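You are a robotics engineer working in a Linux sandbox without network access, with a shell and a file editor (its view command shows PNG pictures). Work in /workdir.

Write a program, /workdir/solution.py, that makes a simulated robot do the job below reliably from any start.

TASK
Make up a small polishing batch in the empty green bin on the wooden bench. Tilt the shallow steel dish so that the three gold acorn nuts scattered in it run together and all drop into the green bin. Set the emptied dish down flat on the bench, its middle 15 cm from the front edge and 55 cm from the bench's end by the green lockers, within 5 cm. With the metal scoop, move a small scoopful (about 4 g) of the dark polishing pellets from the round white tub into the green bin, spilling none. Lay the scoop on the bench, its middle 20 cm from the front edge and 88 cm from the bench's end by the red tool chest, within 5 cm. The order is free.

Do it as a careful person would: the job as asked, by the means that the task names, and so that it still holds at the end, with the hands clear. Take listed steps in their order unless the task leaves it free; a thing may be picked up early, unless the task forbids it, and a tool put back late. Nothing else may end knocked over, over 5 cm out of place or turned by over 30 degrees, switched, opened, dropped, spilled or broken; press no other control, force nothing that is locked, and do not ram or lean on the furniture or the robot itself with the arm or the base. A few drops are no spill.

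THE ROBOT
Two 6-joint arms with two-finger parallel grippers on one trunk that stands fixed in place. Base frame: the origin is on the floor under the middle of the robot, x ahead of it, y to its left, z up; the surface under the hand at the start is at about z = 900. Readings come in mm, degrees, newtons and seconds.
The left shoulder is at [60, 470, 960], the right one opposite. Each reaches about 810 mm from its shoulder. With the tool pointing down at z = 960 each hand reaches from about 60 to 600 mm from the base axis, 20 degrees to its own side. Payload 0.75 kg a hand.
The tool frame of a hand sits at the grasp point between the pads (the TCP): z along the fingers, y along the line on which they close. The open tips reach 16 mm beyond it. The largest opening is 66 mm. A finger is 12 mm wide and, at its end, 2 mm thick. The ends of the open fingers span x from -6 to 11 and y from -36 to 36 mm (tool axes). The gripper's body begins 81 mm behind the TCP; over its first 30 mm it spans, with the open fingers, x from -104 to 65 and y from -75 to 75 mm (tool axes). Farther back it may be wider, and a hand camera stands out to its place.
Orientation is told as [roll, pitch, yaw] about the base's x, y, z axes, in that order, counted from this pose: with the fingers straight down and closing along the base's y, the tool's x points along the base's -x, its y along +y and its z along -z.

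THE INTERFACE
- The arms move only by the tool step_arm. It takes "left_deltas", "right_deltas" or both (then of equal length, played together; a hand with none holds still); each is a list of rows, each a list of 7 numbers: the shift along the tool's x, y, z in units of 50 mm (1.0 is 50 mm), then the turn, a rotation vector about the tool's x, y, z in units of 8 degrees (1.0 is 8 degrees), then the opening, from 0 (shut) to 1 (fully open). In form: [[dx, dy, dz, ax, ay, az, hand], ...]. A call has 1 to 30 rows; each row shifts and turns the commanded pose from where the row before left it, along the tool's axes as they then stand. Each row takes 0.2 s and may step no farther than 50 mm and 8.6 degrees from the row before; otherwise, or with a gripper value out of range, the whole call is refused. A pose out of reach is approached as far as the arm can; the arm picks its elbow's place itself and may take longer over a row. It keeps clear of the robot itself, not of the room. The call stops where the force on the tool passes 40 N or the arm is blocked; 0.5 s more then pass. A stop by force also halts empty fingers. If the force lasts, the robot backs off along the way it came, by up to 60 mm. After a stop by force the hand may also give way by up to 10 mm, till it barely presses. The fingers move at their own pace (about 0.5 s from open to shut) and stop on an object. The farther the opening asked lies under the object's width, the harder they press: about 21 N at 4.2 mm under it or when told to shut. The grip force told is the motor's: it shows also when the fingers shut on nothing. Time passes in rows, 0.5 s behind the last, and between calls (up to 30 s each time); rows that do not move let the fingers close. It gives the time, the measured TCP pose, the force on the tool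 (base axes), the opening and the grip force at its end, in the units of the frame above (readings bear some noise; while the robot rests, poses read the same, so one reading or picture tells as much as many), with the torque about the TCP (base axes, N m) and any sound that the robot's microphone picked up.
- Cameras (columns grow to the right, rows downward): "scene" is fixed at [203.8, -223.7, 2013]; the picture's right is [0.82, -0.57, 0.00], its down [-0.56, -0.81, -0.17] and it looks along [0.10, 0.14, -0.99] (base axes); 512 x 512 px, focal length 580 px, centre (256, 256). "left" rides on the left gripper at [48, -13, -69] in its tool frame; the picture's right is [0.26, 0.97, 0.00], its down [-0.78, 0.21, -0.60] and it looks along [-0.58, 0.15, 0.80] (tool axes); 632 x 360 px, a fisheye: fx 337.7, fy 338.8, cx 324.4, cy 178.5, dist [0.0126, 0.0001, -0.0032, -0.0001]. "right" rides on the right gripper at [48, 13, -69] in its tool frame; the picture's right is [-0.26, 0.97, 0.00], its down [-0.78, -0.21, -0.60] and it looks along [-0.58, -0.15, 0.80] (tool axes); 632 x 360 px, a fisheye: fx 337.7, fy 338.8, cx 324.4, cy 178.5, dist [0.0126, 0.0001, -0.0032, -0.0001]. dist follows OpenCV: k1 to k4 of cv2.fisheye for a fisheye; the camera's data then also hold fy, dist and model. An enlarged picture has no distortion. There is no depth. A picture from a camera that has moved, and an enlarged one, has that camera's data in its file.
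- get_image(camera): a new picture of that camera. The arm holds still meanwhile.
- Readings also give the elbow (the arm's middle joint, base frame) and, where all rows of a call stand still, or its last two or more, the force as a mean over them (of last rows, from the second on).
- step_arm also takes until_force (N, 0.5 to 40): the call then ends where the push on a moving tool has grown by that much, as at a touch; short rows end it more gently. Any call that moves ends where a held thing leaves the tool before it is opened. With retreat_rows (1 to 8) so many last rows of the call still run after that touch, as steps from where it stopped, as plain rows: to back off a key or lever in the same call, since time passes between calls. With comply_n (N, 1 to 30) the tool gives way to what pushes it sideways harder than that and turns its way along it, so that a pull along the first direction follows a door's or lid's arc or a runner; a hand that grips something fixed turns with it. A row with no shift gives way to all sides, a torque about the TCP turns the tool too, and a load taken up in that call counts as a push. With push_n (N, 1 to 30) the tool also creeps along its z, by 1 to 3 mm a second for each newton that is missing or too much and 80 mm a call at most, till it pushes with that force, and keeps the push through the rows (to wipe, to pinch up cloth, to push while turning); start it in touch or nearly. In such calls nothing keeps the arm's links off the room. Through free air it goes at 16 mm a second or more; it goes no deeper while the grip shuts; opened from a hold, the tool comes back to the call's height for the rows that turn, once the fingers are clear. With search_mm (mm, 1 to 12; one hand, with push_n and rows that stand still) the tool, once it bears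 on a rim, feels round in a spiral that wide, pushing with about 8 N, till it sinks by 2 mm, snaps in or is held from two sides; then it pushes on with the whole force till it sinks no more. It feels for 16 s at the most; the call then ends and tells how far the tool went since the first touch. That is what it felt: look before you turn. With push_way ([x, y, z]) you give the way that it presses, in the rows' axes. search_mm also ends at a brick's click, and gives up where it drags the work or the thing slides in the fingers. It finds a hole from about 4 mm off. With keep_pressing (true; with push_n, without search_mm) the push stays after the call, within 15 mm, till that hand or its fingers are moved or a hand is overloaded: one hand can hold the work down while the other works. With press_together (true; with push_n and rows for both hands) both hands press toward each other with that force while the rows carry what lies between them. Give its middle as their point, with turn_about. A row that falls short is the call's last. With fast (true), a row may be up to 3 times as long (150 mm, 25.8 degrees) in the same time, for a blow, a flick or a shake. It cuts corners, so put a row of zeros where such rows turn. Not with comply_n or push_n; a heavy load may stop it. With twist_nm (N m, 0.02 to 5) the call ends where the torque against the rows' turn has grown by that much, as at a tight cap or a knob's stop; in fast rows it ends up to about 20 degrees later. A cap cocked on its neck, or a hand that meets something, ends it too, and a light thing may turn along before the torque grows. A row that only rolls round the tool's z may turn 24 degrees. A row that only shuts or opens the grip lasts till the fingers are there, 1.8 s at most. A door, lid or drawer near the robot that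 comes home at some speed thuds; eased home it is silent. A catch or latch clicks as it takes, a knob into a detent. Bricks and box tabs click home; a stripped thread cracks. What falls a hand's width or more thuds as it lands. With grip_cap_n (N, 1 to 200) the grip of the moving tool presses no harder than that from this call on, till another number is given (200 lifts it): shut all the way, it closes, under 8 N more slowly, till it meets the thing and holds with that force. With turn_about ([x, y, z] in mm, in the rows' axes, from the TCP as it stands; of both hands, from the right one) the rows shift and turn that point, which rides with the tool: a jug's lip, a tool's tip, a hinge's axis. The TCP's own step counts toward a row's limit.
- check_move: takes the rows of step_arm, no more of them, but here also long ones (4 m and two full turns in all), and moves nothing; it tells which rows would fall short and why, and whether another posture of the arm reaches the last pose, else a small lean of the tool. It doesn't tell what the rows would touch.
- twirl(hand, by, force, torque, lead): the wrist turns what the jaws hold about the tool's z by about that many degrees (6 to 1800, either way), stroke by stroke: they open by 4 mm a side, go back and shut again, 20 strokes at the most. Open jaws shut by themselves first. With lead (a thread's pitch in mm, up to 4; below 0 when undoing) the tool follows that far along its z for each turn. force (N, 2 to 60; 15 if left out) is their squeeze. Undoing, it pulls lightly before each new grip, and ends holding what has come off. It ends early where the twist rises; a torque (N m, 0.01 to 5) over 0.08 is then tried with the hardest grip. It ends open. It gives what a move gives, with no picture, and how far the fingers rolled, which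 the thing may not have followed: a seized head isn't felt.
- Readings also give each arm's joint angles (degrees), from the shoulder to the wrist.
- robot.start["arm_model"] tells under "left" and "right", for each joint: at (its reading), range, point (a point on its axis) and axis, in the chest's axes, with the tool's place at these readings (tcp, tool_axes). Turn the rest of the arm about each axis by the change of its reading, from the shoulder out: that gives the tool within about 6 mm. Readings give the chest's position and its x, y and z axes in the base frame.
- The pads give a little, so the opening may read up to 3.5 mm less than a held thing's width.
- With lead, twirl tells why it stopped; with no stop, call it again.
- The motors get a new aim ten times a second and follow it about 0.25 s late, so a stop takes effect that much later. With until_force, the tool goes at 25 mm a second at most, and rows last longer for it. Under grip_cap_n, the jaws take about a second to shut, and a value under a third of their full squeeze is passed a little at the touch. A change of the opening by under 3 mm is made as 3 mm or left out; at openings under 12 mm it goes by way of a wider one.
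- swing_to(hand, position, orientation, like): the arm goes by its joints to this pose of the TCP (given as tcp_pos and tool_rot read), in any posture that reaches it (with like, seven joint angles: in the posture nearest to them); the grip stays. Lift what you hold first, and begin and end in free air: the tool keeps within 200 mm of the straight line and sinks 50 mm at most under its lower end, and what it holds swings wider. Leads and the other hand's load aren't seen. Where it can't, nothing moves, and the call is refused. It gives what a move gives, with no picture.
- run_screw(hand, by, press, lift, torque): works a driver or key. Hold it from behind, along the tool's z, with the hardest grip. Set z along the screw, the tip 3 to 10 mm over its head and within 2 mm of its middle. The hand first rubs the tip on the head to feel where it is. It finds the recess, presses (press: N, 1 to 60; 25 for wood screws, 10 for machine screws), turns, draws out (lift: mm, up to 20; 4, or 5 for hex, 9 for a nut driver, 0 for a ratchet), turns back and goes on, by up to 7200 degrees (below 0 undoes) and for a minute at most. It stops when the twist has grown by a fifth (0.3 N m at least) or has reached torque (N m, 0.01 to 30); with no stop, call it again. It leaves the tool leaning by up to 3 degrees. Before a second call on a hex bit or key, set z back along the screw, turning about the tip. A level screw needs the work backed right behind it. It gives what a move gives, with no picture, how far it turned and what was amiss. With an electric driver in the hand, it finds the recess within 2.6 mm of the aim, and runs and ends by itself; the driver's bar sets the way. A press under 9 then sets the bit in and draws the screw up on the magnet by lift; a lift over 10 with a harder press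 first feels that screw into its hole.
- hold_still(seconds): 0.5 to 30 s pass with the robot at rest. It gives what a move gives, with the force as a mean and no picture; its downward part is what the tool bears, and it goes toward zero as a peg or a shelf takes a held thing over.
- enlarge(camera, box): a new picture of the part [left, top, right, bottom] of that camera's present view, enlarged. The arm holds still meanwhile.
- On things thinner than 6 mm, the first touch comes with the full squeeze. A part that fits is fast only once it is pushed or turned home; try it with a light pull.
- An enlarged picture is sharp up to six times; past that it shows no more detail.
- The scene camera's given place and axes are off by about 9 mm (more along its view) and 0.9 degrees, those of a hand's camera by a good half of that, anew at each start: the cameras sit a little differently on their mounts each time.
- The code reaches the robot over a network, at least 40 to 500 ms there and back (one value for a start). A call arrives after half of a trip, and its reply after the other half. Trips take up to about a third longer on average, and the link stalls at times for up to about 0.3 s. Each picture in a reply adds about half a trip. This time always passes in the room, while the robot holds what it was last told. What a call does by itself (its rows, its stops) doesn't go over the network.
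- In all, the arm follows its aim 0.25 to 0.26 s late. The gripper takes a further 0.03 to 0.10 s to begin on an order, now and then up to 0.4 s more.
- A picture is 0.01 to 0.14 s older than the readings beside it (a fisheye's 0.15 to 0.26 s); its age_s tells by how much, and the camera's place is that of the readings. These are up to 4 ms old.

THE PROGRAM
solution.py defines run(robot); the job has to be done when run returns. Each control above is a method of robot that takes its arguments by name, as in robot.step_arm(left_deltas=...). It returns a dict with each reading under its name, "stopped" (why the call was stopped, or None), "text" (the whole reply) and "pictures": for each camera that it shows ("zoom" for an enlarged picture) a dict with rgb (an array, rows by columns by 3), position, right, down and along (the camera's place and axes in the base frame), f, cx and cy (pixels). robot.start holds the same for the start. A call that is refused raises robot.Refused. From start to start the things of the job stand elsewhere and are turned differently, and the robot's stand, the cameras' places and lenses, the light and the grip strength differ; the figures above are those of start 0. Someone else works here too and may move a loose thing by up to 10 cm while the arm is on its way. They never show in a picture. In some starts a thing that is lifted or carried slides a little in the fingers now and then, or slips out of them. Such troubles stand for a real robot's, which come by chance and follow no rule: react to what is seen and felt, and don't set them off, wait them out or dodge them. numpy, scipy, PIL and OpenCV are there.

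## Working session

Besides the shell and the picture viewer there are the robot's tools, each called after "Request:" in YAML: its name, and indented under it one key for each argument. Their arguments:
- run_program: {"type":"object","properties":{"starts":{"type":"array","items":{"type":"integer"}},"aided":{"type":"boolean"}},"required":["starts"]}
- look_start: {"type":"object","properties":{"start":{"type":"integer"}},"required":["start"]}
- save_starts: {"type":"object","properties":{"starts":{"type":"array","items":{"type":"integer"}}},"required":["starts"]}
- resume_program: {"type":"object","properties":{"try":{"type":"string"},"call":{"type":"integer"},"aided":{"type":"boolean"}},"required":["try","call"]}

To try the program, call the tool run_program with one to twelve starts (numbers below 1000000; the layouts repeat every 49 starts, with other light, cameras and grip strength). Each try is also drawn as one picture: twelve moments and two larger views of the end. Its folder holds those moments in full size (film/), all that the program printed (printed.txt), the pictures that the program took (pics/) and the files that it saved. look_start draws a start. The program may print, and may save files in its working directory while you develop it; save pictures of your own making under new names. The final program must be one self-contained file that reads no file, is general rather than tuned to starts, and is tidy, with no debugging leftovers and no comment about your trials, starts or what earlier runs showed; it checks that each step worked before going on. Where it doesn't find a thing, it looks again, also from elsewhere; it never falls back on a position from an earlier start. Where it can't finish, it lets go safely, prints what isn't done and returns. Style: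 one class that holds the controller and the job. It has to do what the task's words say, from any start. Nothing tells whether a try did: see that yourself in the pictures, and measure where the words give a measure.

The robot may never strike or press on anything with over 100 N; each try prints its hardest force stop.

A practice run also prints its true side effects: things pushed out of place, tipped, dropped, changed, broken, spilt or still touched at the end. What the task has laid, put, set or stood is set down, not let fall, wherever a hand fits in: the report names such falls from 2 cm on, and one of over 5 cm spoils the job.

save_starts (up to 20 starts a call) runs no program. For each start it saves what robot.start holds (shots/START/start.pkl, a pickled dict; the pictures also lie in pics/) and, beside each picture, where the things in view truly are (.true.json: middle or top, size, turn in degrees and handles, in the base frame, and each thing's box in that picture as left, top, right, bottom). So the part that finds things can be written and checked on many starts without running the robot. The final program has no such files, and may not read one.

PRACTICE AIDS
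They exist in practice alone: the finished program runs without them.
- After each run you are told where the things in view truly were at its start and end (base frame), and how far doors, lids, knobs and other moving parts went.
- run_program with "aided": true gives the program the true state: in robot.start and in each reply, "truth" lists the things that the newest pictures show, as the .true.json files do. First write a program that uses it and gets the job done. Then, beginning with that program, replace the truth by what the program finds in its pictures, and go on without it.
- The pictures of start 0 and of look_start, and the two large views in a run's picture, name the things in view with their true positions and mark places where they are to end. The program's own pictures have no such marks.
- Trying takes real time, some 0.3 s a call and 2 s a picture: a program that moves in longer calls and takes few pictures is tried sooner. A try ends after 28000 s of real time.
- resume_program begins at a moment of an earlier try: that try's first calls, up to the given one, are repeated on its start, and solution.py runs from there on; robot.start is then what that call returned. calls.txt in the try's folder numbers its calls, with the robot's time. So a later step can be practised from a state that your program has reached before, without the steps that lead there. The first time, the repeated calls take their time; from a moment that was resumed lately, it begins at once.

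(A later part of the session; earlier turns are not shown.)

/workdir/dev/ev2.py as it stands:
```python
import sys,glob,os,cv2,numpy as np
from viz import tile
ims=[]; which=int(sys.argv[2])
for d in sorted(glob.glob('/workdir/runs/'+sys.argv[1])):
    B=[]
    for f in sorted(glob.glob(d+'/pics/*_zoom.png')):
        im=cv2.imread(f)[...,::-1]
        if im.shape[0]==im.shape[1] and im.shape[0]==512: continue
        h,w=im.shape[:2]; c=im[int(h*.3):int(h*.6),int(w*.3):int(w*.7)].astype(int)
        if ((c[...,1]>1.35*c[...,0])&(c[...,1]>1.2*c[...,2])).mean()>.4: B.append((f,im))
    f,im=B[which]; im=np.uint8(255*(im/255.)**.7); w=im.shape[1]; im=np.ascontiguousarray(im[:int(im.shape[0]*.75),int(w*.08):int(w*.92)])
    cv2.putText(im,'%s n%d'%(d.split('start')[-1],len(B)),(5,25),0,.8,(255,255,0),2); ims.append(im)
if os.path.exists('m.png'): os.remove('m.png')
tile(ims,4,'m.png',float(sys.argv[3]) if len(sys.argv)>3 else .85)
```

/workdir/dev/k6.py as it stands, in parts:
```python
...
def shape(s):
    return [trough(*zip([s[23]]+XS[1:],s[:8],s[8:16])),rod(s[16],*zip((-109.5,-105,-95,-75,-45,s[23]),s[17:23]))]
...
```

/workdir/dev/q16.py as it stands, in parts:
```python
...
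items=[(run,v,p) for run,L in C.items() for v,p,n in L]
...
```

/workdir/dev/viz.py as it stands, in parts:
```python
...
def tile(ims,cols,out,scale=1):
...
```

View /workdir/runs/049_start1021/film.png

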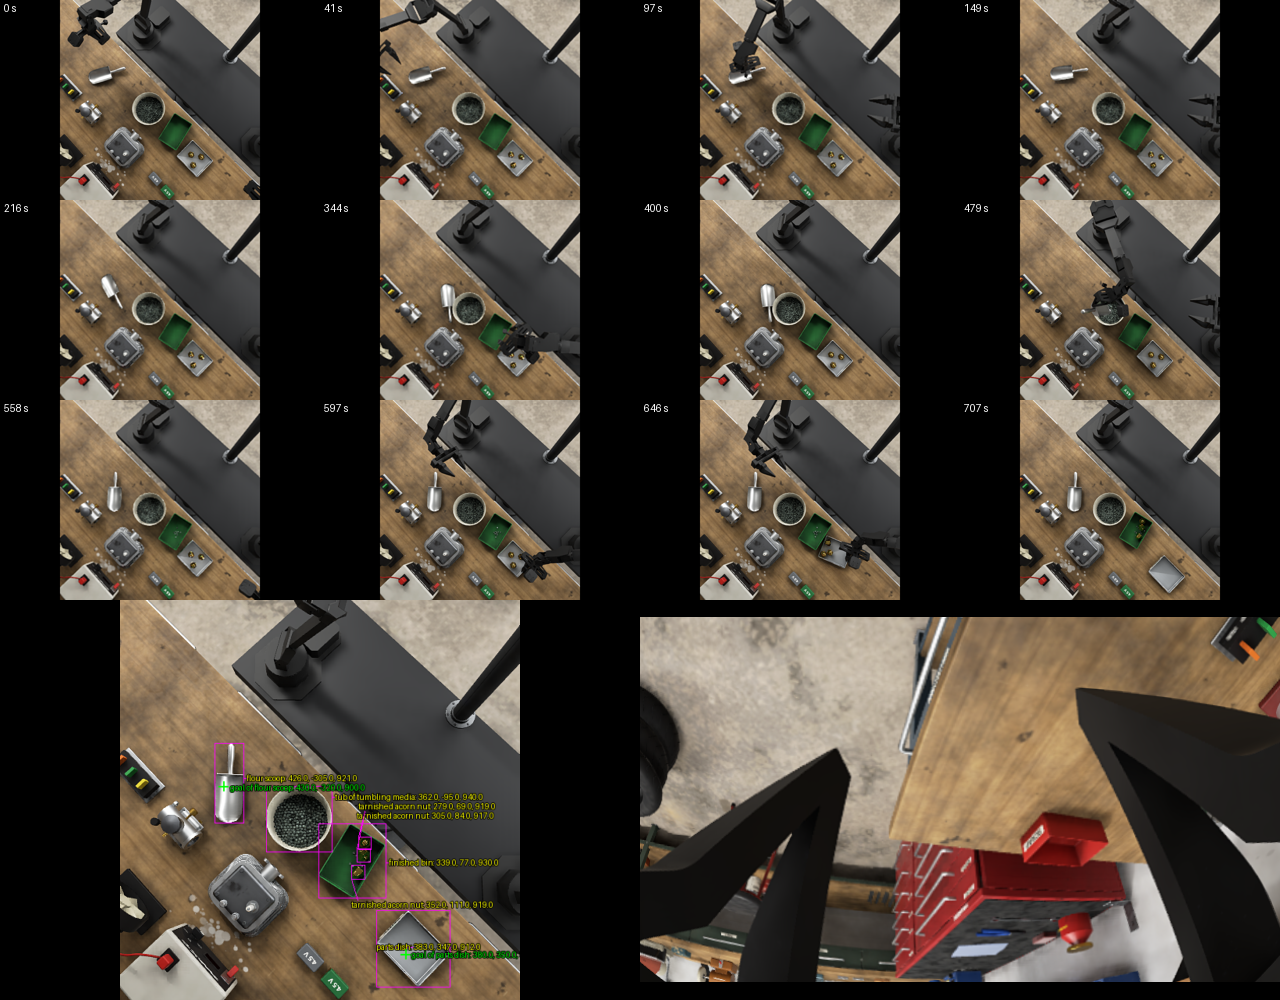

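```bash
cd /workdir; cp solution.py src/old/final_050.py; md5sum solution.py; diff solution.py src/old/final_046.py | wc -l; awk 'length>120' solution.py | wc -l
```

```text
9d6cae228042e6e730415bfe15a36697  solution.py
12
0
```

Request:
run_program:
  starts: [1024,1025,1026,1027,1028,1029,1030,1031,1032,1033,1034,1035]

```text
start 1024: the program ran to its end; ended at 358 s after 170 calls; force stops 0; side effects: none; picture: runs/050_start1024/film.png
truly, at the start (base frame, mm): parts dish middle [420.0, 200.0, 912.0], turned 0.0 degrees; finished bin middle [438.0, 28.0, 930.0], turned -84.0 degrees; tarnished acorn nut middle [390.0, 220.0, 919.0], turned 0.0 degrees; tarnished acorn nut middle [420.0, 175.0, 919.0], turned 0.0 degrees; tarnished acorn nut middle [450.0, 220.0, 919.0], turned 0.0 degrees; main bench top top [680.0, -200.0, 900.0], turned -90.0 degrees; flour scoop middle [453.0, -432.0, 921.0], turned 56.0 degrees; tub of tumbling media middle [420.0, -140.0, 940.0], turned 0.0 degrees; idle screw middle [599.0, -350.0, 970.0], turned to 0.0 degrees (shut 0.0, open 180.0); carburettor top middle [650.0, -350.0, 1025.0], turned -90.0 degrees; new spark plug middle [640.0, 460.0, 944.0], turned 0.0 degrees; used spark plug middle [640.0, 420.0, 944.0], turned 0.0 degrees; sooty spark plug middle [640.0, 380.0, 944.0], turned 0.0 degrees; horn fuse middle [650.0, -514.0, 937.0], turned -90.0 degrees; bearing drawer middle [440.0, -444.0, 767.0], slid to 0.0 (shut 0.0, open 304.0); choke knob middle [678.0, -388.0, 998.0], slid to -0.0 (shut 0.0, open 15.0)
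truly, at the end (base frame, mm): parts dish middle [433.0, 296.0, 912.0], turned 0.0 degrees; finished bin middle [438.0, 30.0, 930.0], turned -84.0 degrees; tarnished acorn nut middle [378.0, 46.0, 919.0], turned -104.0 degrees; tarnished acorn nut middle [489.0, 66.0, 919.0], turned 76.0 degrees; tarnished acorn nut middle [447.0, 27.0, 917.0], turned 54.0 degrees; main bench top top [680.0, -200.0, 900.0], turned -90.0 degrees; flour scoop middle [479.0, -365.0, 921.0], turned -135.0 degrees; tub of tumbling media middle [420.0, -140.0, 940.0], turned 0.0 degrees
truly, parts that move: idle screw turns from 0 (shut) to 180 (open) degrees: 0 at the start, 0 to 0 on the way, 0 at the end; bearing drawer slides from 0 (shut) to 304 (open) mm: 0 at the start, 0 to 0 on the way, 0 at the end; choke knob slides from 0 (shut) to 15 (open) mm: -0 at the start, -0 to -0 on the way, -0 at the end; relay drawer slides from 0 (shut) to 304 (open) mm: 0 at the start, 0 to 0 on the way, 0 at the end; supply switch turns from 0 (shut) to 50 (open) degrees: -0 at the start, -0 to -0 on the way, -0 at the end; voltage dial turns from 0 (shut) to 180 (open) degrees: 0 at the start, 0 to 0 on the way, 0 at the end; fuse drawer slides from 0 (shut) to 304 (open) mm: 0 at the start, 0 to 0 on the way, 0 at the end; spark test button slides from 0 (shut) to 5 (open) mm: -0 at the start, -0 to -0 on the way, -0 at the end
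Interrupted: the dish is not in the hand

start 1025: the program ran to its end; ended at 467 s after 179 calls; force stops 0; side effects: none; picture: runs/050_start1025/film.png
truly, at the start (base frame, mm): parts dish middle [370.0, 150.0, 912.0], turned 0.0 degrees; finished bin middle [392.0, -39.0, 930.0], turned 85.0 degrees; tarnished acorn nut middle [340.0, 170.0, 919.0], turned 0.0 degrees; tarnished acorn nut middle [370.0, 125.0, 919.0], turned 0.0 degrees; tarnished acorn nut middle [400.0, 170.0, 919.0], turned 0.0 degrees; main bench top top [630.0, -250.0, 900.0], turned -90.0 degrees; flour scoop middle [330.0, -471.0, 921.0], turned 58.0 degrees; tub of tumbling media middle [337.0, -200.0, 940.0], turned -180.0 degrees; new spark plug middle [590.0, 410.0, 944.0], turned 0.0 degrees; used spark plug middle [590.0, 370.0, 944.0], turned 0.0 degrees; hex bolt middle [530.0, 650.0, 924.0], turned 17.0 degrees; sooty spark plug middle [590.0, 330.0, 944.0], turned 0.0 degrees; spark plug rack middle [590.0, 350.0, 912.0], turned -90.0 degrees; relay drawer middle [390.0, 483.0, 767.0], slid to 0.0 (shut 0.0, open 304.0); fitted spark plug middle [600.0, -115.0, 1001.0], turned -90.0 degrees; idle screw middle [549.0, -400.0, 970.0], turned to 0.0 degrees (shut 0.0, open 180.0)
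truly, at the end (base frame, mm): parts dish middle [382.0, 246.0, 912.0], turned 1.0 degrees; finished bin middle [392.0, -43.0, 930.0], turned 87.0 degrees; tarnished acorn nut middle [344.0, -73.0, 919.0], turned 80.0 degrees; tarnished acorn nut middle [337.0, -25.0, 917.0], turned -147.0 degrees; tarnished acorn nut middle [397.0, -53.0, 919.0], turned 134.0 degrees; main bench top top [630.0, -250.0, 900.0], turned -90.0 degrees; flour scoop middle [442.0, -418.0, 921.0], turned 45.0 degrees; tub of tumbling media middle [337.0, -200.0, 940.0], turned -180.0 degrees
truly, parts that move: relay drawer slides from 0 (shut) to 304 (open) mm: 0 at the start, 0 to 0 on the way, 0 at the end; idle screw turns from 0 (shut) to 180 (open) degrees: 0 at the start, 0 to 0 on the way, 0 at the end; choke knob slides from 0 (shut) to 15 (open) mm: -0 at the start, -0 to -0 on the way, -0 at the end; remote button slides from 0 (shut) to 5 (open) mm: -0 at the start, -0 to -0 on the way, -0 at the end; supply switch turns from 0 (shut) to 50 (open) degrees: -0 at the start, -0 to -0 on the way, -0 at the end; bearing drawer slides from 0 (shut) to 304 (open) mm: 0 at the start, 0 to 0 on the way, 0 at the end; fuse drawer slides from 0 (shut) to 304 (open) mm: 0 at the start, 0 to 0 on the way, 0 at the end; voltage dial turns from 0 (shut) to 180 (open) degrees: 0 at the start, 0 to 0 on the way, 0 at the end
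Interrupted: the scoop has been moved

start 1026: the program ran to its end; ended at 350 s after 184 calls; force stops 0; side effects: none; picture: runs/050_start1026/film.png
truly, at the start (base frame, mm): parts dish middle [420.0, 200.0, 912.0], turned 0.0 degrees; finished bin middle [407.0, 22.0, 930.0], turned 109.0 degrees; tarnished acorn nut middle [390.0, 220.0, 919.0], turned 0.0 degrees; tarnished acorn nut middle [420.0, 175.0, 919.0], turned 0.0 degrees; tarnished acorn nut middle [450.0, 220.0, 919.0], turned 0.0 degrees; main bench top top [680.0, -200.0, 900.0], turned -90.0 degrees; flour scoop middle [418.0, -383.0, 921.0], turned -138.0 degrees; tub of tumbling media middle [413.0, -158.0, 940.0], turned 93.0 degrees; idle screw middle [599.0, -350.0, 970.0], turned to 0.0 degrees (shut 0.0, open 180.0); carburettor top middle [650.0, -350.0, 1025.0], turned -90.0 degrees; new spark plug middle [640.0, 460.0, 944.0], turned 0.0 degrees; used spark plug middle [640.0, 420.0, 944.0], turned 0.0 degrees; horn fuse middle [650.0, -514.0, 937.0], turned -90.0 degrees; sooty spark plug middle [640.0, 380.0, 944.0], turned 0.0 degrees; bearing drawer middle [440.0, -444.0, 767.0], slid to 0.0 (shut 0.0, open 304.0); choke knob middle [678.0, -388.0, 998.0], slid to -0.0 (shut 0.0, open 15.0)
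truly, at the end (base frame, mm): parts dish middle [431.0, 294.0, 912.0], turned 1.0 degrees; finished bin middle [403.0, 11.0, 930.0], turned 109.0 degrees; tarnished acorn nut middle [356.0, -14.0, 919.0], turned 53.0 degrees; tarnished acorn nut middle [442.0, 42.0, 917.0], turned 130.0 degrees; tarnished acorn nut middle [402.0, -10.0, 917.0], turned 1.0 degrees; main bench top top [680.0, -200.0, 900.0], turned -90.0 degrees; flour scoop middle [490.0, -364.0, 921.0], turned 46.0 degrees; tub of tumbling media middle [413.0, -158.0, 940.0], turned 93.0 degrees
truly, parts that move: idle screw turns from 0 (shut) to 180 (open) degrees: 0 at the start, 0 to 0 on the way, 0 at the end; bearing drawer slides from 0 (shut) to 304 (open) mm: 0 at the start, 0 to 0 on the way, 0 at the end; choke knob slides from 0 (shut) to 15 (open) mm: -0 at the start, -0 to -0 on the way, -0 at the end; relay drawer slides from 0 (shut) to 304 (open) mm: 0 at the start, 0 to 0 on the way, 0 at the end; supply switch turns from 0 (shut) to 50 (open) degrees: -0 at the start, -0 to -0 on the way, -0 at the end; fuse drawer slides from 0 (shut) to 304 (open) mm: 0 at the start, 0 to 0 on the way, 0 at the end; voltage dial turns from 0 (shut) to 180 (open) degrees: 0 at the start, 0 to 0 on the way, 0 at the end; spark test button slides from 0 (shut) to 5 (open) mm: -0 at the start, -0 to -0 on the way, -0 at the end
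Interrupted: the scoop has been moved

start 1027: the program ran to its end; ended at 647 s after 283 calls; force stops 0; side effects: none; picture: runs/050_start1027/film.png
truly, at the start (base frame, mm): parts dish middle [420.0, 150.0, 912.0], turned 0.0 degrees; finished bin middle [420.0, -20.0, 930.0], turned 90.0 degrees; tarnished acorn nut middle [390.0, 170.0, 919.0], turned 0.0 degrees; tarnished acorn nut middle [420.0, 125.0, 919.0], turned 0.0 degrees; tarnished acorn nut middle [450.0, 170.0, 919.0], turned 0.0 degrees; main bench top top [680.0, -250.0, 900.0], turned -90.0 degrees; flour scoop middle [332.0, -429.0, 921.0], turned 101.0 degrees; tub of tumbling media middle [372.0, -183.0, 940.0], turned -5.0 degrees; new spark plug middle [640.0, 410.0, 944.0], turned 0.0 degrees; hex bolt middle [580.0, 650.0, 924.0], turned 17.0 degrees; relay drawer middle [440.0, 483.0, 767.0], slid to 0.0 (shut 0.0, open 304.0); used spark plug middle [640.0, 370.0, 944.0], turned 0.0 degrees; fitted spark plug middle [650.0, -115.0, 1001.0], turned -90.0 degrees; spark plug rack middle [640.0, 350.0, 912.0], turned -90.0 degrees; idle screw middle [599.0, -400.0, 970.0], turned to 0.0 degrees (shut 0.0, open 180.0)
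truly, at the end (base frame, mm): parts dish middle [432.0, 250.0, 912.0], turned 1.0 degrees; finished bin middle [417.0, -36.0, 930.0], turned 92.0 degrees; tarnished acorn nut middle [361.0, -73.0, 919.0], turned -41.0 degrees; tarnished acorn nut middle [476.0, -62.0, 919.0], turned -43.0 degrees; tarnished acorn nut middle [385.0, -6.0, 919.0], turned 109.0 degrees; main bench top top [680.0, -250.0, 900.0], turned -90.0 degrees; flour scoop middle [480.0, -419.0, 921.0], turned -120.0 degrees; tub of tumbling media middle [372.0, -183.0, 940.0], turned -5.0 degrees
truly, parts that move: relay drawer slides from 0 (shut) to 304 (open) mm: 0 at the start, 0 to 0 on the way, 0 at the end; idle screw turns from 0 (shut) to 180 (open) degrees: 0 at the start, 0 to 0 on the way, 0 at the end; choke knob slides from 0 (shut) to 15 (open) mm: -0 at the start, -0 to -0 on the way, -0 at the end; bearing drawer slides from 0 (shut) to 304 (open) mm: 0 at the start, 0 to 0 on the way, 0 at the end; supply switch turns from 0 (shut) to 50 (open) degrees: -0 at the start, -0 to -0 on the way, -0 at the end; fuse drawer slides from 0 (shut) to 304 (open) mm: 0 at the start, 0 to 0 on the way, 0 at the end; voltage dial turns from 0 (shut) to 180 (open) degrees: 0 at the start, 0 to 0 on the way, 0 at the end; radiator fan rotor turns from 0 (shut) to 360 (open) degrees: 0 at the start, 0 to 0 on the way, 0 at the end
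Interrupted: the scoop has been moved

start 1028: the program ran to its end; ended at 394 s after 201 calls; force stops 0; side effects: none; picture: runs/050_start1028/film.png
truly, at the start (base frame, mm): parts dish middle [470.0, 250.0, 912.0], turned 0.0 degrees; finished bin middle [470.0, 80.0, 930.0], turned 90.0 degrees; tarnished acorn nut middle [440.0, 270.0, 919.0], turned 0.0 degrees; tarnished acorn nut middle [470.0, 225.0, 919.0], turned 0.0 degrees; tarnished acorn nut middle [500.0, 270.0, 919.0], turned 0.0 degrees; main bench top top [730.0, -150.0, 900.0], turned -90.0 degrees; flour scoop middle [438.0, -337.0, 921.0], turned 41.0 degrees; tub of tumbling media middle [405.0, -88.0, 940.0], turned -93.0 degrees; idle screw middle [649.0, -300.0, 970.0], turned to 0.0 degrees (shut 0.0, open 180.0); bearing drawer middle [490.0, -394.0, 767.0], slid to 0.0 (shut 0.0, open 304.0); used spark plug middle [690.0, 470.0, 944.0], turned 0.0 degrees; sooty spark plug middle [690.0, 430.0, 944.0], turned 0.0 degrees; new spark plug middle [690.0, 510.0, 944.0], turned 0.0 degrees; relay drawer middle [490.0, 583.0, 767.0], slid to 0.0 (shut 0.0, open 304.0)
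truly, at the end (base frame, mm): parts dish middle [471.0, 347.0, 912.0], turned 0.0 degrees; finished bin middle [470.0, 76.0, 930.0], turned 90.0 degrees; tarnished acorn nut middle [429.0, 50.0, 919.0], turned 6.0 degrees; tarnished acorn nut middle [477.0, 103.0, 917.0], turned -41.0 degrees; tarnished acorn nut middle [471.0, 62.0, 923.0], turned 8.0 degrees; main bench top top [730.0, -150.0, 900.0], turned -90.0 degrees; flour scoop middle [511.0, -313.0, 921.0], turned 45.0 degrees; tub of tumbling media middle [406.0, -88.0, 940.0], turned -93.0 degrees
truly, parts that move: idle screw turns from 0 (shut) to 180 (open) degrees: 0 at the start, 0 to 0 on the way, 0 at the end; bearing drawer slides from 0 (shut) to 304 (open) mm: 0 at the start, 0 to 0 on the way, 0 at the end; relay drawer slides from 0 (shut) to 304 (open) mm: 0 at the start, 0 to 0 on the way, 0 at the end; choke knob slides from 0 (shut) to 15 (open) mm: -0 at the start, -0 to -0 on the way, -0 at the end; fuse drawer slides from 0 (shut) to 304 (open) mm: 0 at the start, 0 to 0 on the way, 0 at the end; supply switch turns from 0 (shut) to 50 (open) degrees: -0 at the start, -0 to -0 on the way, -0 at the end; voltage dial turns from 0 (shut) to 180 (open) degrees: 0 at the start, 0 to 0 on the way, 0 at the end
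Interrupted: the scoop is not in the hand

start 1029: the program ran to its end; ended at 682 s after 280 calls; force stops 0; side effects: none; picture: runs/050_start1029/film.png
truly, at the start (base frame, mm): parts dish middle [370.0, 200.0, 912.0], turned 0.0 degrees; finished bin middle [370.0, 30.0, 930.0], turned 90.0 degrees; tarnished acorn nut middle [340.0, 220.0, 919.0], turned 0.0 degrees; tarnished acorn nut middle [370.0, 175.0, 919.0], turned 0.0 degrees; tarnished acorn nut middle [400.0, 220.0, 919.0], turned 0.0 degrees; main bench top top [630.0, -200.0, 900.0], turned -90.0 degrees; flour scoop middle [361.0, -332.0, 921.0], turned 177.0 degrees; tub of tumbling media middle [330.0, -127.0, 940.0], turned 92.0 degrees; idle screw middle [549.0, -350.0, 970.0], turned to 0.0 degrees (shut 0.0, open 180.0); carburettor top middle [600.0, -350.0, 1025.0], turned -90.0 degrees; new spark plug middle [590.0, 460.0, 944.0], turned 0.0 degrees; used spark plug middle [590.0, 420.0, 944.0], turned 0.0 degrees; horn fuse middle [600.0, -514.0, 937.0], turned -90.0 degrees; choke knob middle [628.0, -388.0, 998.0], slid to -0.0 (shut 0.0, open 15.0); sooty spark plug middle [590.0, 380.0, 944.0], turned 0.0 degrees; lamp fuse middle [600.0, -560.0, 937.0], turned -90.0 degrees
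truly, at the end (base frame, mm): parts dish middle [380.0, 296.0, 912.0], turned 0.0 degrees; finished bin middle [370.0, 27.0, 930.0], turned 89.0 degrees; tarnished acorn nut middle [385.0, 15.0, 917.0], turned 142.0 degrees; tarnished acorn nut middle [405.0, 56.0, 919.0], turned 56.0 degrees; tarnished acorn nut middle [430.0, 7.0, 919.0], turned -93.0 degrees; main bench top top [630.0, -200.0, 900.0], turned -90.0 degrees; flour scoop middle [443.0, -366.0, 921.0], turned 61.0 degrees; tub of tumbling media middle [330.0, -127.0, 940.0], turned 92.0 degrees
truly, parts that move: idle screw turns from 0 (shut) to 180 (open) degrees: 0 at the start, 0 to 0 on the way, 0 at the end; choke knob slides from 0 (shut) to 15 (open) mm: -0 at the start, -0 to -0 on the way, -0 at the end; remote button slides from 0 (shut) to 5 (open) mm: -0 at the start, -0 to -0 on the way, -0 at the end; fuse drawer slides from 0 (shut) to 304 (open) mm: 0 at the start, 0 to 0 on the way, 0 at the end; supply switch turns from 0 (shut) to 50 (open) degrees: -0 at the start, -0 to -0 on the way, -0 at the end; bearing drawer slides from 0 (shut) to 304 (open) mm: 0 at the start, 0 to 0 on the way, 0 at the end; voltage dial turns from 0 (shut) to 180 (open) degrees: 0 at the start, 0 to 0 on the way, 0 at the end; relay drawer slides from 0 (shut) to 304 (open) mm: 0 at the start, 0 to 0 on the way, 0 at the end
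Interrupted: the scoop has slid in the fingers

start 1030: the program ran to its end; ended at 500 s after 270 calls; force stops 0; side effects: none; picture: runs/050_start1030/film.png
truly, at the start (base frame, mm): parts dish middle [470.0, 150.0, 912.0], turned 0.0 degrees; finished bin middle [452.0, 5.0, 930.0], turned -89.0 degrees; tarnished acorn nut middle [440.0, 170.0, 919.0], turned 0.0 degrees; tarnished acorn nut middle [470.0, 125.0, 919.0], turned 0.0 degrees; tarnished acorn nut middle [500.0, 170.0, 919.0], turned 0.0 degrees; main bench top top [730.0, -250.0, 900.0], turned -90.0 degrees; flour scoop middle [481.0, -399.0, 921.0], turned -105.0 degrees; tub of tumbling media middle [483.0, -163.0, 940.0], turned -170.0 degrees; idle screw middle [649.0, -400.0, 970.0], turned to 0.0 degrees (shut 0.0, open 180.0); carburettor top middle [700.0, -400.0, 1025.0], turned -90.0 degrees; relay drawer middle [490.0, 483.0, 767.0], slid to 0.0 (shut 0.0, open 304.0); bearing drawer middle [490.0, -494.0, 767.0], slid to 0.0 (shut 0.0, open 304.0); hex bolt middle [630.0, 650.0, 924.0], turned 17.0 degrees
truly, at the end (base frame, mm): parts dish middle [480.0, 246.0, 912.0], turned 0.0 degrees; finished bin middle [453.0, -13.0, 930.0], turned -85.0 degrees; tarnished acorn nut middle [395.0, -1.0, 919.0], turned 161.0 degrees; tarnished acorn nut middle [498.0, 2.0, 919.0], turned -123.0 degrees; tarnished acorn nut middle [405.0, -47.0, 917.0], turned -14.0 degrees; main bench top top [730.0, -250.0, 900.0], turned -90.0 degrees; flour scoop middle [533.0, -423.0, 921.0], turned -135.0 degrees; tub of tumbling media middle [483.0, -163.0, 940.0], turned -170.0 degrees
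truly, parts that move: idle screw turns from 0 (shut) to 180 (open) degrees: 0 at the start, 0 to 0 on the way, 0 at the end; relay drawer slides from 0 (shut) to 304 (open) mm: 0 at the start, 0 to 0 on the way, 0 at the end; bearing drawer slides from 0 (shut) to 304 (open) mm: 0 at the start, 0 to 0 on the way, 0 at the end; choke knob slides from 0 (shut) to 15 (open) mm: -0 at the start, -0 to -0 on the way, -0 at the end; fuse drawer slides from 0 (shut) to 304 (open) mm: 0 at the start, 0 to 0 on the way, 0 at the end; voltage dial turns from 0 (shut) to 180 (open) degrees: 0 at the start, 0 to 0 on the way, 0 at the end; supply switch turns from 0 (shut) to 50 (open) degrees: -0 at the start, -0 to -0 on the way, -0 at the end
Interrupted: the scoop has been moved

start 1031: the program ran to its end; ended at 345 s after 191 calls; force stops 0; side effects: none; picture: runs/050_start1031/film.png
truly, at the start (base frame, mm): parts dish middle [470.0, 250.0, 912.0], turned 0.0 degrees; finished bin middle [418.0, 83.0, 930.0], turned -77.0 degrees; tarnished acorn nut middle [440.0, 270.0, 919.0], turned 0.0 degrees; tarnished acorn nut middle [470.0, 225.0, 919.0], turned 0.0 degrees; tarnished acorn nut middle [500.0, 270.0, 919.0], turned 0.0 degrees; main bench top top [730.0, -150.0, 900.0], turned -90.0 degrees; flour scoop middle [511.0, -379.0, 921.0], turned -41.0 degrees; tub of tumbling media middle [456.0, -106.0, 940.0], turned 85.0 degrees; idle screw middle [649.0, -300.0, 970.0], turned to 0.0 degrees (shut 0.0, open 180.0); bearing drawer middle [490.0, -394.0, 767.0], slid to 0.0 (shut 0.0, open 304.0); used spark plug middle [690.0, 470.0, 944.0], turned 0.0 degrees; new spark plug middle [690.0, 510.0, 944.0], turned 0.0 degrees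; relay drawer middle [490.0, 583.0, 767.0], slid to 0.0 (shut 0.0, open 304.0); sooty spark plug middle [690.0, 430.0, 944.0], turned 0.0 degrees
truly, at the end (base frame, mm): parts dish middle [484.0, 345.0, 912.0], turned 0.0 degrees; finished bin middle [415.0, 78.0, 930.0], turned -76.0 degrees; tarnished acorn nut middle [380.0, 56.0, 919.0], turned -101.0 degrees; tarnished acorn nut middle [413.0, 89.0, 917.0], turned 108.0 degrees; tarnished acorn nut middle [470.0, 91.0, 919.0], turned -148.0 degrees; main bench top top [730.0, -150.0, 900.0], turned -90.0 degrees; flour scoop middle [530.0, -314.0, 921.0], turned 74.0 degrees; tub of tumbling media middle [456.0, -106.0, 940.0], turned 85.0 degrees
truly, parts that move: idle screw turns from 0 (shut) to 180 (open) degrees: 0 at the start, 0 to 0 on the way, 0 at the end; bearing drawer slides from 0 (shut) to 304 (open) mm: 0 at the start, 0 to 0 on the way, 0 at the end; relay drawer slides from 0 (shut) to 304 (open) mm: 0 at the start, 0 to 0 on the way, 0 at the end; choke knob slides from 0 (shut) to 15 (open) mm: -0 at the start, -0 to -0 on the way, -0 at the end; fuse drawer slides from 0 (shut) to 304 (open) mm: 0 at the start, 0 to 0 on the way, 0 at the end; voltage dial turns from 0 (shut) to 180 (open) degrees: 0 at the start, 0 to 0 on the way, 0 at the end
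Interrupted: the scoop has slid in the fingers

start 1032: the program ran to its end; ended at 372 s after 182 calls; force stops 0; side effects: none; picture: runs/050_start1032/film.png
truly, at the start (base frame, mm): parts dish middle [370.0, 200.0, 912.0], turned 0.0 degrees; finished bin middle [322.0, 41.0, 930.0], turned 95.0 degrees; tarnished acorn nut middle [340.0, 220.0, 919.0], turned 0.0 degrees; tarnished acorn nut middle [370.0, 175.0, 919.0], turned 0.0 degrees; tarnished acorn nut middle [400.0, 220.0, 919.0], turned 0.0 degrees; main bench top top [630.0, -200.0, 900.0], turned -90.0 degrees; flour scoop middle [372.0, -387.0, 921.0], turned -49.0 degrees; tub of tumbling media middle [329.0, -144.0, 940.0], turned -167.0 degrees; idle screw middle [549.0, -350.0, 970.0], turned to 0.0 degrees (shut 0.0, open 180.0); carburettor top middle [600.0, -350.0, 1025.0], turned -90.0 degrees; new spark plug middle [590.0, 460.0, 944.0], turned 0.0 degrees; used spark plug middle [590.0, 420.0, 944.0], turned 0.0 degrees; horn fuse middle [600.0, -514.0, 937.0], turned -90.0 degrees; choke knob middle [628.0, -388.0, 998.0], slid to -0.0 (shut 0.0, open 15.0); sooty spark plug middle [590.0, 380.0, 944.0], turned 0.0 degrees; lamp fuse middle [600.0, -560.0, 937.0], turned -90.0 degrees
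truly, at the end (base frame, mm): parts dish middle [379.0, 299.0, 912.0], turned 11.0 degrees; finished bin middle [306.0, 46.0, 930.0], turned 98.0 degrees; tarnished acorn nut middle [274.0, 17.0, 919.0], turned 126.0 degrees; tarnished acorn nut middle [251.0, 41.0, 919.0], turned -31.0 degrees; tarnished acorn nut middle [307.0, 57.0, 919.0], turned 71.0 degrees; main bench top top [630.0, -200.0, 900.0], turned -90.0 degrees; flour scoop middle [435.0, -365.0, 921.0], turned 46.0 degrees; tub of tumbling media middle [329.0, -144.0, 940.0], turned -167.0 degrees
truly, parts that move: idle screw turns from 0 (shut) to 180 (open) degrees: 0 at the start, 0 to 0 on the way, 0 at the end; choke knob slides from 0 (shut) to 15 (open) mm: -0 at the start, -0 to -0 on the way, -0 at the end; remote button slides from 0 (shut) to 5 (open) mm: -0 at the start, -0 to -0 on the way, -0 at the end; fuse drawer slides from 0 (shut) to 304 (open) mm: 0 at the start, 0 to 0 on the way, 0 at the end; bearing drawer slides from 0 (shut) to 304 (open) mm: 0 at the start, 0 to 0 on the way, 0 at the end; voltage dial turns from 0 (shut) to 180 (open) degrees: 0 at the start, 0 to 0 on the way, 0 at the end; relay drawer slides from 0 (shut) to 304 (open) mm: 0 at the start, 0 to 0 on the way, 0 at the end

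start 1033: the program ran to its end; ended at 479 s after 223 calls; force stops 0; side effects: none; picture: runs/050_start1033/film.png
truly, at the start (base frame, mm): parts dish middle [370.0, 200.0, 912.0], turned 0.0 degrees; finished bin middle [389.0, 54.0, 930.0], turned -91.0 degrees; tarnished acorn nut middle [340.0, 220.0, 919.0], turned 0.0 degrees; tarnished acorn nut middle [370.0, 175.0, 919.0], turned 0.0 degrees; tarnished acorn nut middle [400.0, 220.0, 919.0], turned 0.0 degrees; main bench top top [630.0, -200.0, 900.0], turned -90.0 degrees; flour scoop middle [333.0, -329.0, 921.0], turned -16.0 degrees; tub of tumbling media middle [339.0, -138.0, 940.0], turned 10.0 degrees; idle screw middle [549.0, -350.0, 970.0], turned to 0.0 degrees (shut 0.0, open 180.0); carburettor top middle [600.0, -350.0, 1025.0], turned -90.0 degrees; new spark plug middle [590.0, 460.0, 944.0], turned 0.0 degrees; used spark plug middle [590.0, 420.0, 944.0], turned 0.0 degrees; horn fuse middle [600.0, -514.0, 937.0], turned -90.0 degrees; sooty spark plug middle [590.0, 380.0, 944.0], turned 0.0 degrees; choke knob middle [628.0, -388.0, 998.0], slid to -0.0 (shut 0.0, open 15.0); lamp fuse middle [600.0, -560.0, 937.0], turned -90.0 degrees
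truly, at the end (base frame, mm): parts dish middle [377.0, 299.0, 912.0], turned 1.0 degrees; finished bin middle [378.0, 35.0, 930.0], turned -85.0 degrees; tarnished acorn nut middle [324.0, -3.0, 917.0], turned 116.0 degrees; tarnished acorn nut middle [407.0, 68.0, 919.0], turned 99.0 degrees; tarnished acorn nut middle [387.0, 5.0, 919.0], turned 9.0 degrees; main bench top top [630.0, -200.0, 900.0], turned -90.0 degrees; flour scoop middle [419.0, -365.0, 921.0], turned -119.0 degrees; tub of tumbling media middle [339.0, -138.0, 940.0], turned 10.0 degrees
truly, parts that move: idle screw turns from 0 (shut) to 180 (open) degrees: 0 at the start, 0 to 0 on the way, 0 at the end; choke knob slides from 0 (shut) to 15 (open) mm: -0 at the start, -0 to -0 on the way, -0 at the end; remote button slides from 0 (shut) to 5 (open) mm: -0 at the start, -0 to -0 on the way, -0 at the end; fuse drawer slides from 0 (shut) to 304 (open) mm: 0 at the start, 0 to 0 on the way, 0 at the end; supply switch turns from 0 (shut) to 50 (open) degrees: -0 at the start, -0 to -0 on the way, -0 at the end; bearing drawer slides from 0 (shut) to 304 (open) mm: 0 at the start, 0 to 0 on the way, 0 at the end; voltage dial turns from 0 (shut) to 180 (open) degrees: 0 at the start, 0 to 0 on the way, 0 at the end; relay drawer slides from 0 (shut) to 304 (open) mm: 0 at the start, 0 to 0 on the way, 0 at the end

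start 1034: the program ran to its end; ended at 572 s after 301 calls; force stops 0; side effects: none; picture: runs/050_start1034/film.png
truly, at the start (base frame, mm): parts dish middle [420.0, 250.0, 912.0], turned 0.0 degrees; finished bin middle [402.0, 68.0, 930.0], turned 93.0 degrees; tarnished acorn nut middle [390.0, 270.0, 919.0], turned 0.0 degrees; tarnished acorn nut middle [420.0, 225.0, 919.0], turned 0.0 degrees; tarnished acorn nut middle [450.0, 270.0, 919.0], turned 0.0 degrees; main bench top top [680.0, -150.0, 900.0], turned -90.0 degrees; flour scoop middle [419.0, -359.0, 921.0], turned -96.0 degrees; tub of tumbling media middle [400.0, -109.0, 940.0], turned 89.0 degrees; idle screw middle [599.0, -300.0, 970.0], turned to 0.0 degrees (shut 0.0, open 180.0); used spark plug middle [640.0, 470.0, 944.0], turned 0.0 degrees; sooty spark plug middle [640.0, 430.0, 944.0], turned 0.0 degrees; new spark plug middle [640.0, 510.0, 944.0], turned 0.0 degrees; horn fuse middle [650.0, -464.0, 937.0], turned -90.0 degrees; carburettor top middle [650.0, -300.0, 1025.0], turned -90.0 degrees; lamp fuse middle [650.0, -510.0, 937.0], turned -90.0 degrees; fan fuse middle [650.0, -556.0, 937.0], turned -90.0 degrees
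truly, at the end (base frame, mm): parts dish middle [438.0, 351.0, 912.0], turned 0.0 degrees; finished bin middle [394.0, 52.0, 930.0], turned 92.0 degrees; tarnished acorn nut middle [353.0, 13.0, 917.0], turned -155.0 degrees; tarnished acorn nut middle [447.0, 63.0, 919.0], turned -79.0 degrees; tarnished acorn nut middle [370.0, 54.0, 917.0], turned 41.0 degrees; main bench top top [680.0, -150.0, 900.0], turned -90.0 degrees; flour scoop middle [460.0, -315.0, 921.0], turned -135.0 degrees; tub of tumbling media middle [400.0, -109.0, 940.0], turned 89.0 degrees
truly, parts that move: idle screw turns from 0 (shut) to 180 (open) degrees: 0 at the start, 0 to 0 on the way, 0 at the end; choke knob slides from 0 (shut) to 15 (open) mm: -0 at the start, -0 to -0 on the way, -0 at the end; bearing drawer slides from 0 (shut) to 304 (open) mm: 0 at the start, 0 to 0 on the way, 0 at the end; fuse drawer slides from 0 (shut) to 304 (open) mm: 0 at the start, 0 to 0 on the way, 0 at the end; supply switch turns from 0 (shut) to 50 (open) degrees: -0 at the start, -0 to -0 on the way, -0 at the end; voltage dial turns from 0 (shut) to 180 (open) degrees: 0 at the start, 0 to 0 on the way, 0 at the end; relay drawer slides from 0 (shut) to 304 (open) mm: 0 at the start, 0 to 0 on the way, 0 at the end; spark test button slides from 0 (shut) to 5 (open) mm: -0 at the start, -0 to -0 on the way, -0 at the end
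Interrupted: the scoop has slid in the fingers
Interrupted: the scoop is not in the hand
Interrupted: the scoop has slid in the fingers
Interrupted: the scoop is not in the hand

start 1035: the program ran to its end; ended at 312 s after 177 calls; force stops 0; side effects: none; picture: runs/050_start1035/film.png
truly, at the start (base frame, mm): parts dish middle [470.0, 250.0, 912.0], turned 0.0 degrees; finished bin middle [470.0, 80.0, 930.0], turned 90.0 degrees; tarnished acorn nut middle [440.0, 270.0, 919.0], turned 0.0 degrees; tarnished acorn nut middle [470.0, 225.0, 919.0], turned 0.0 degrees; tarnished acorn nut middle [500.0, 270.0, 919.0], turned 0.0 degrees; main bench top top [730.0, -150.0, 900.0], turned -90.0 degrees; flour scoop middle [532.0, -316.0, 921.0], turned 179.0 degrees; tub of tumbling media middle [479.0, -96.0, 940.0], turned -79.0 degrees; idle screw middle [649.0, -300.0, 970.0], turned to 0.0 degrees (shut 0.0, open 180.0); bearing drawer middle [490.0, -394.0, 767.0], slid to 0.0 (shut 0.0, open 304.0); used spark plug middle [690.0, 470.0, 944.0], turned 0.0 degrees; sooty spark plug middle [690.0, 430.0, 944.0], turned 0.0 degrees; new spark plug middle [690.0, 510.0, 944.0], turned 0.0 degrees; relay drawer middle [490.0, 583.0, 767.0], slid to 0.0 (shut 0.0, open 304.0)
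truly, at the end (base frame, mm): parts dish middle [480.0, 345.0, 912.0], turned -1.0 degrees; finished bin middle [467.0, 75.0, 930.0], turned 91.0 degrees; tarnished acorn nut middle [493.0, 44.0, 919.0], turned 77.0 degrees; tarnished acorn nut middle [407.0, 90.0, 919.0], turned -121.0 degrees; tarnished acorn nut middle [485.0, 102.0, 917.0], turned 24.0 degrees; main bench top top [730.0, -150.0, 900.0], turned -90.0 degrees; flour scoop middle [528.0, -314.0, 921.0], turned 74.0 degrees; tub of tumbling media middle [479.0, -96.0, 940.0], turned -79.0 degrees
truly, parts that move: idle screw turns from 0 (shut) to 180 (open) degrees: 0 at the start, 0 to 0 on the way, 0 at the end; bearing drawer slides from 0 (shut) to 304 (open) mm: 0 at the start, 0 to 0 on the way, 0 at the end; relay drawer slides from 0 (shut) to 304 (open) mm: 0 at the start, 0 to 0 on the way, 0 at the end; choke knob slides from 0 (shut) to 15 (open) mm: -0 at the start, -0 to -0 on the way, -0 at the end; fuse drawer slides from 0 (shut) to 304 (open) mm: 0 at the start, 0 to 0 on the way, 0 at the end; supply switch turns from 0 (shut) to 50 (open) degrees: -0 at the start, -0 to -0 on the way, -0 at the end; voltage dial turns from 0 (shut) to 180 (open) degrees: 0 at the start, 0 to 0 on the way, 0 at the end
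```

```bash
cd /workdir; md5sum solution.py runs/050_start1035/solution.py; cd dev; python3 ev2.py '050*' -2 0.7; cp m.png m2.png; python3 ev2.py '050*' -1 0.7; cp m.png m3.png
python3 - <<'E'
import glob,cv2,numpy as np
from viz import tile
ims=[]
for d in sorted(glob.glob('../runs/050_*')):
    im=cv2.imread(sorted(glob.glob(d+'/film/*'))[-1])[...,::-1].copy(); cv2.putText(im,d[-4:],(5,22),0,.8,(255,255,0),2); ims.append(im)
print(ims[0].shape); tile(ims,4,'m.png',480/ims[0].shape[1])
D={1024:((420,200),(433,296),(479,-365)),1025:((370,150),(382,246),(442,-418)),1026:((420,200),(431,294),(490,-364)),1027:((420,150),(432,250),(480,-419)),1028:((470,250),(471,347),(511,-313)),1029:((370,200),(380,296),(443,-366)),1030:((470,150),(480,246),(533,-423)),1031:((470,250),(484,345),(530,-314)),1032:((370,200),(379,299),(435,-365)),1033:((370,200),(377,299),(419,-365)),1034:((420,250),(438,351),(460,-315)),1035:((470,250),(480,345),(528,-314))}
for k,(a,b,c) in D.items(): print(k,round(np.linalg.norm(np.add(a,(10,100))-b)),round(np.linalg.norm(np.add(a,(60,-570))-c)))
E
```

```text
9d6cae228042e6e730415bfe15a36697  solution.py
9d6cae228042e6e730415bfe15a36697  runs/050_start1035/solution.py
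(400, 640, 3)
1024 5 5
1025 4 12
1026 6 12
1027 2 1
1028 9 20
1029 4 14
1030 4 4
1031 6 6
1032 1 7
1033 3 12
1034 8 21
1035 5 6
```

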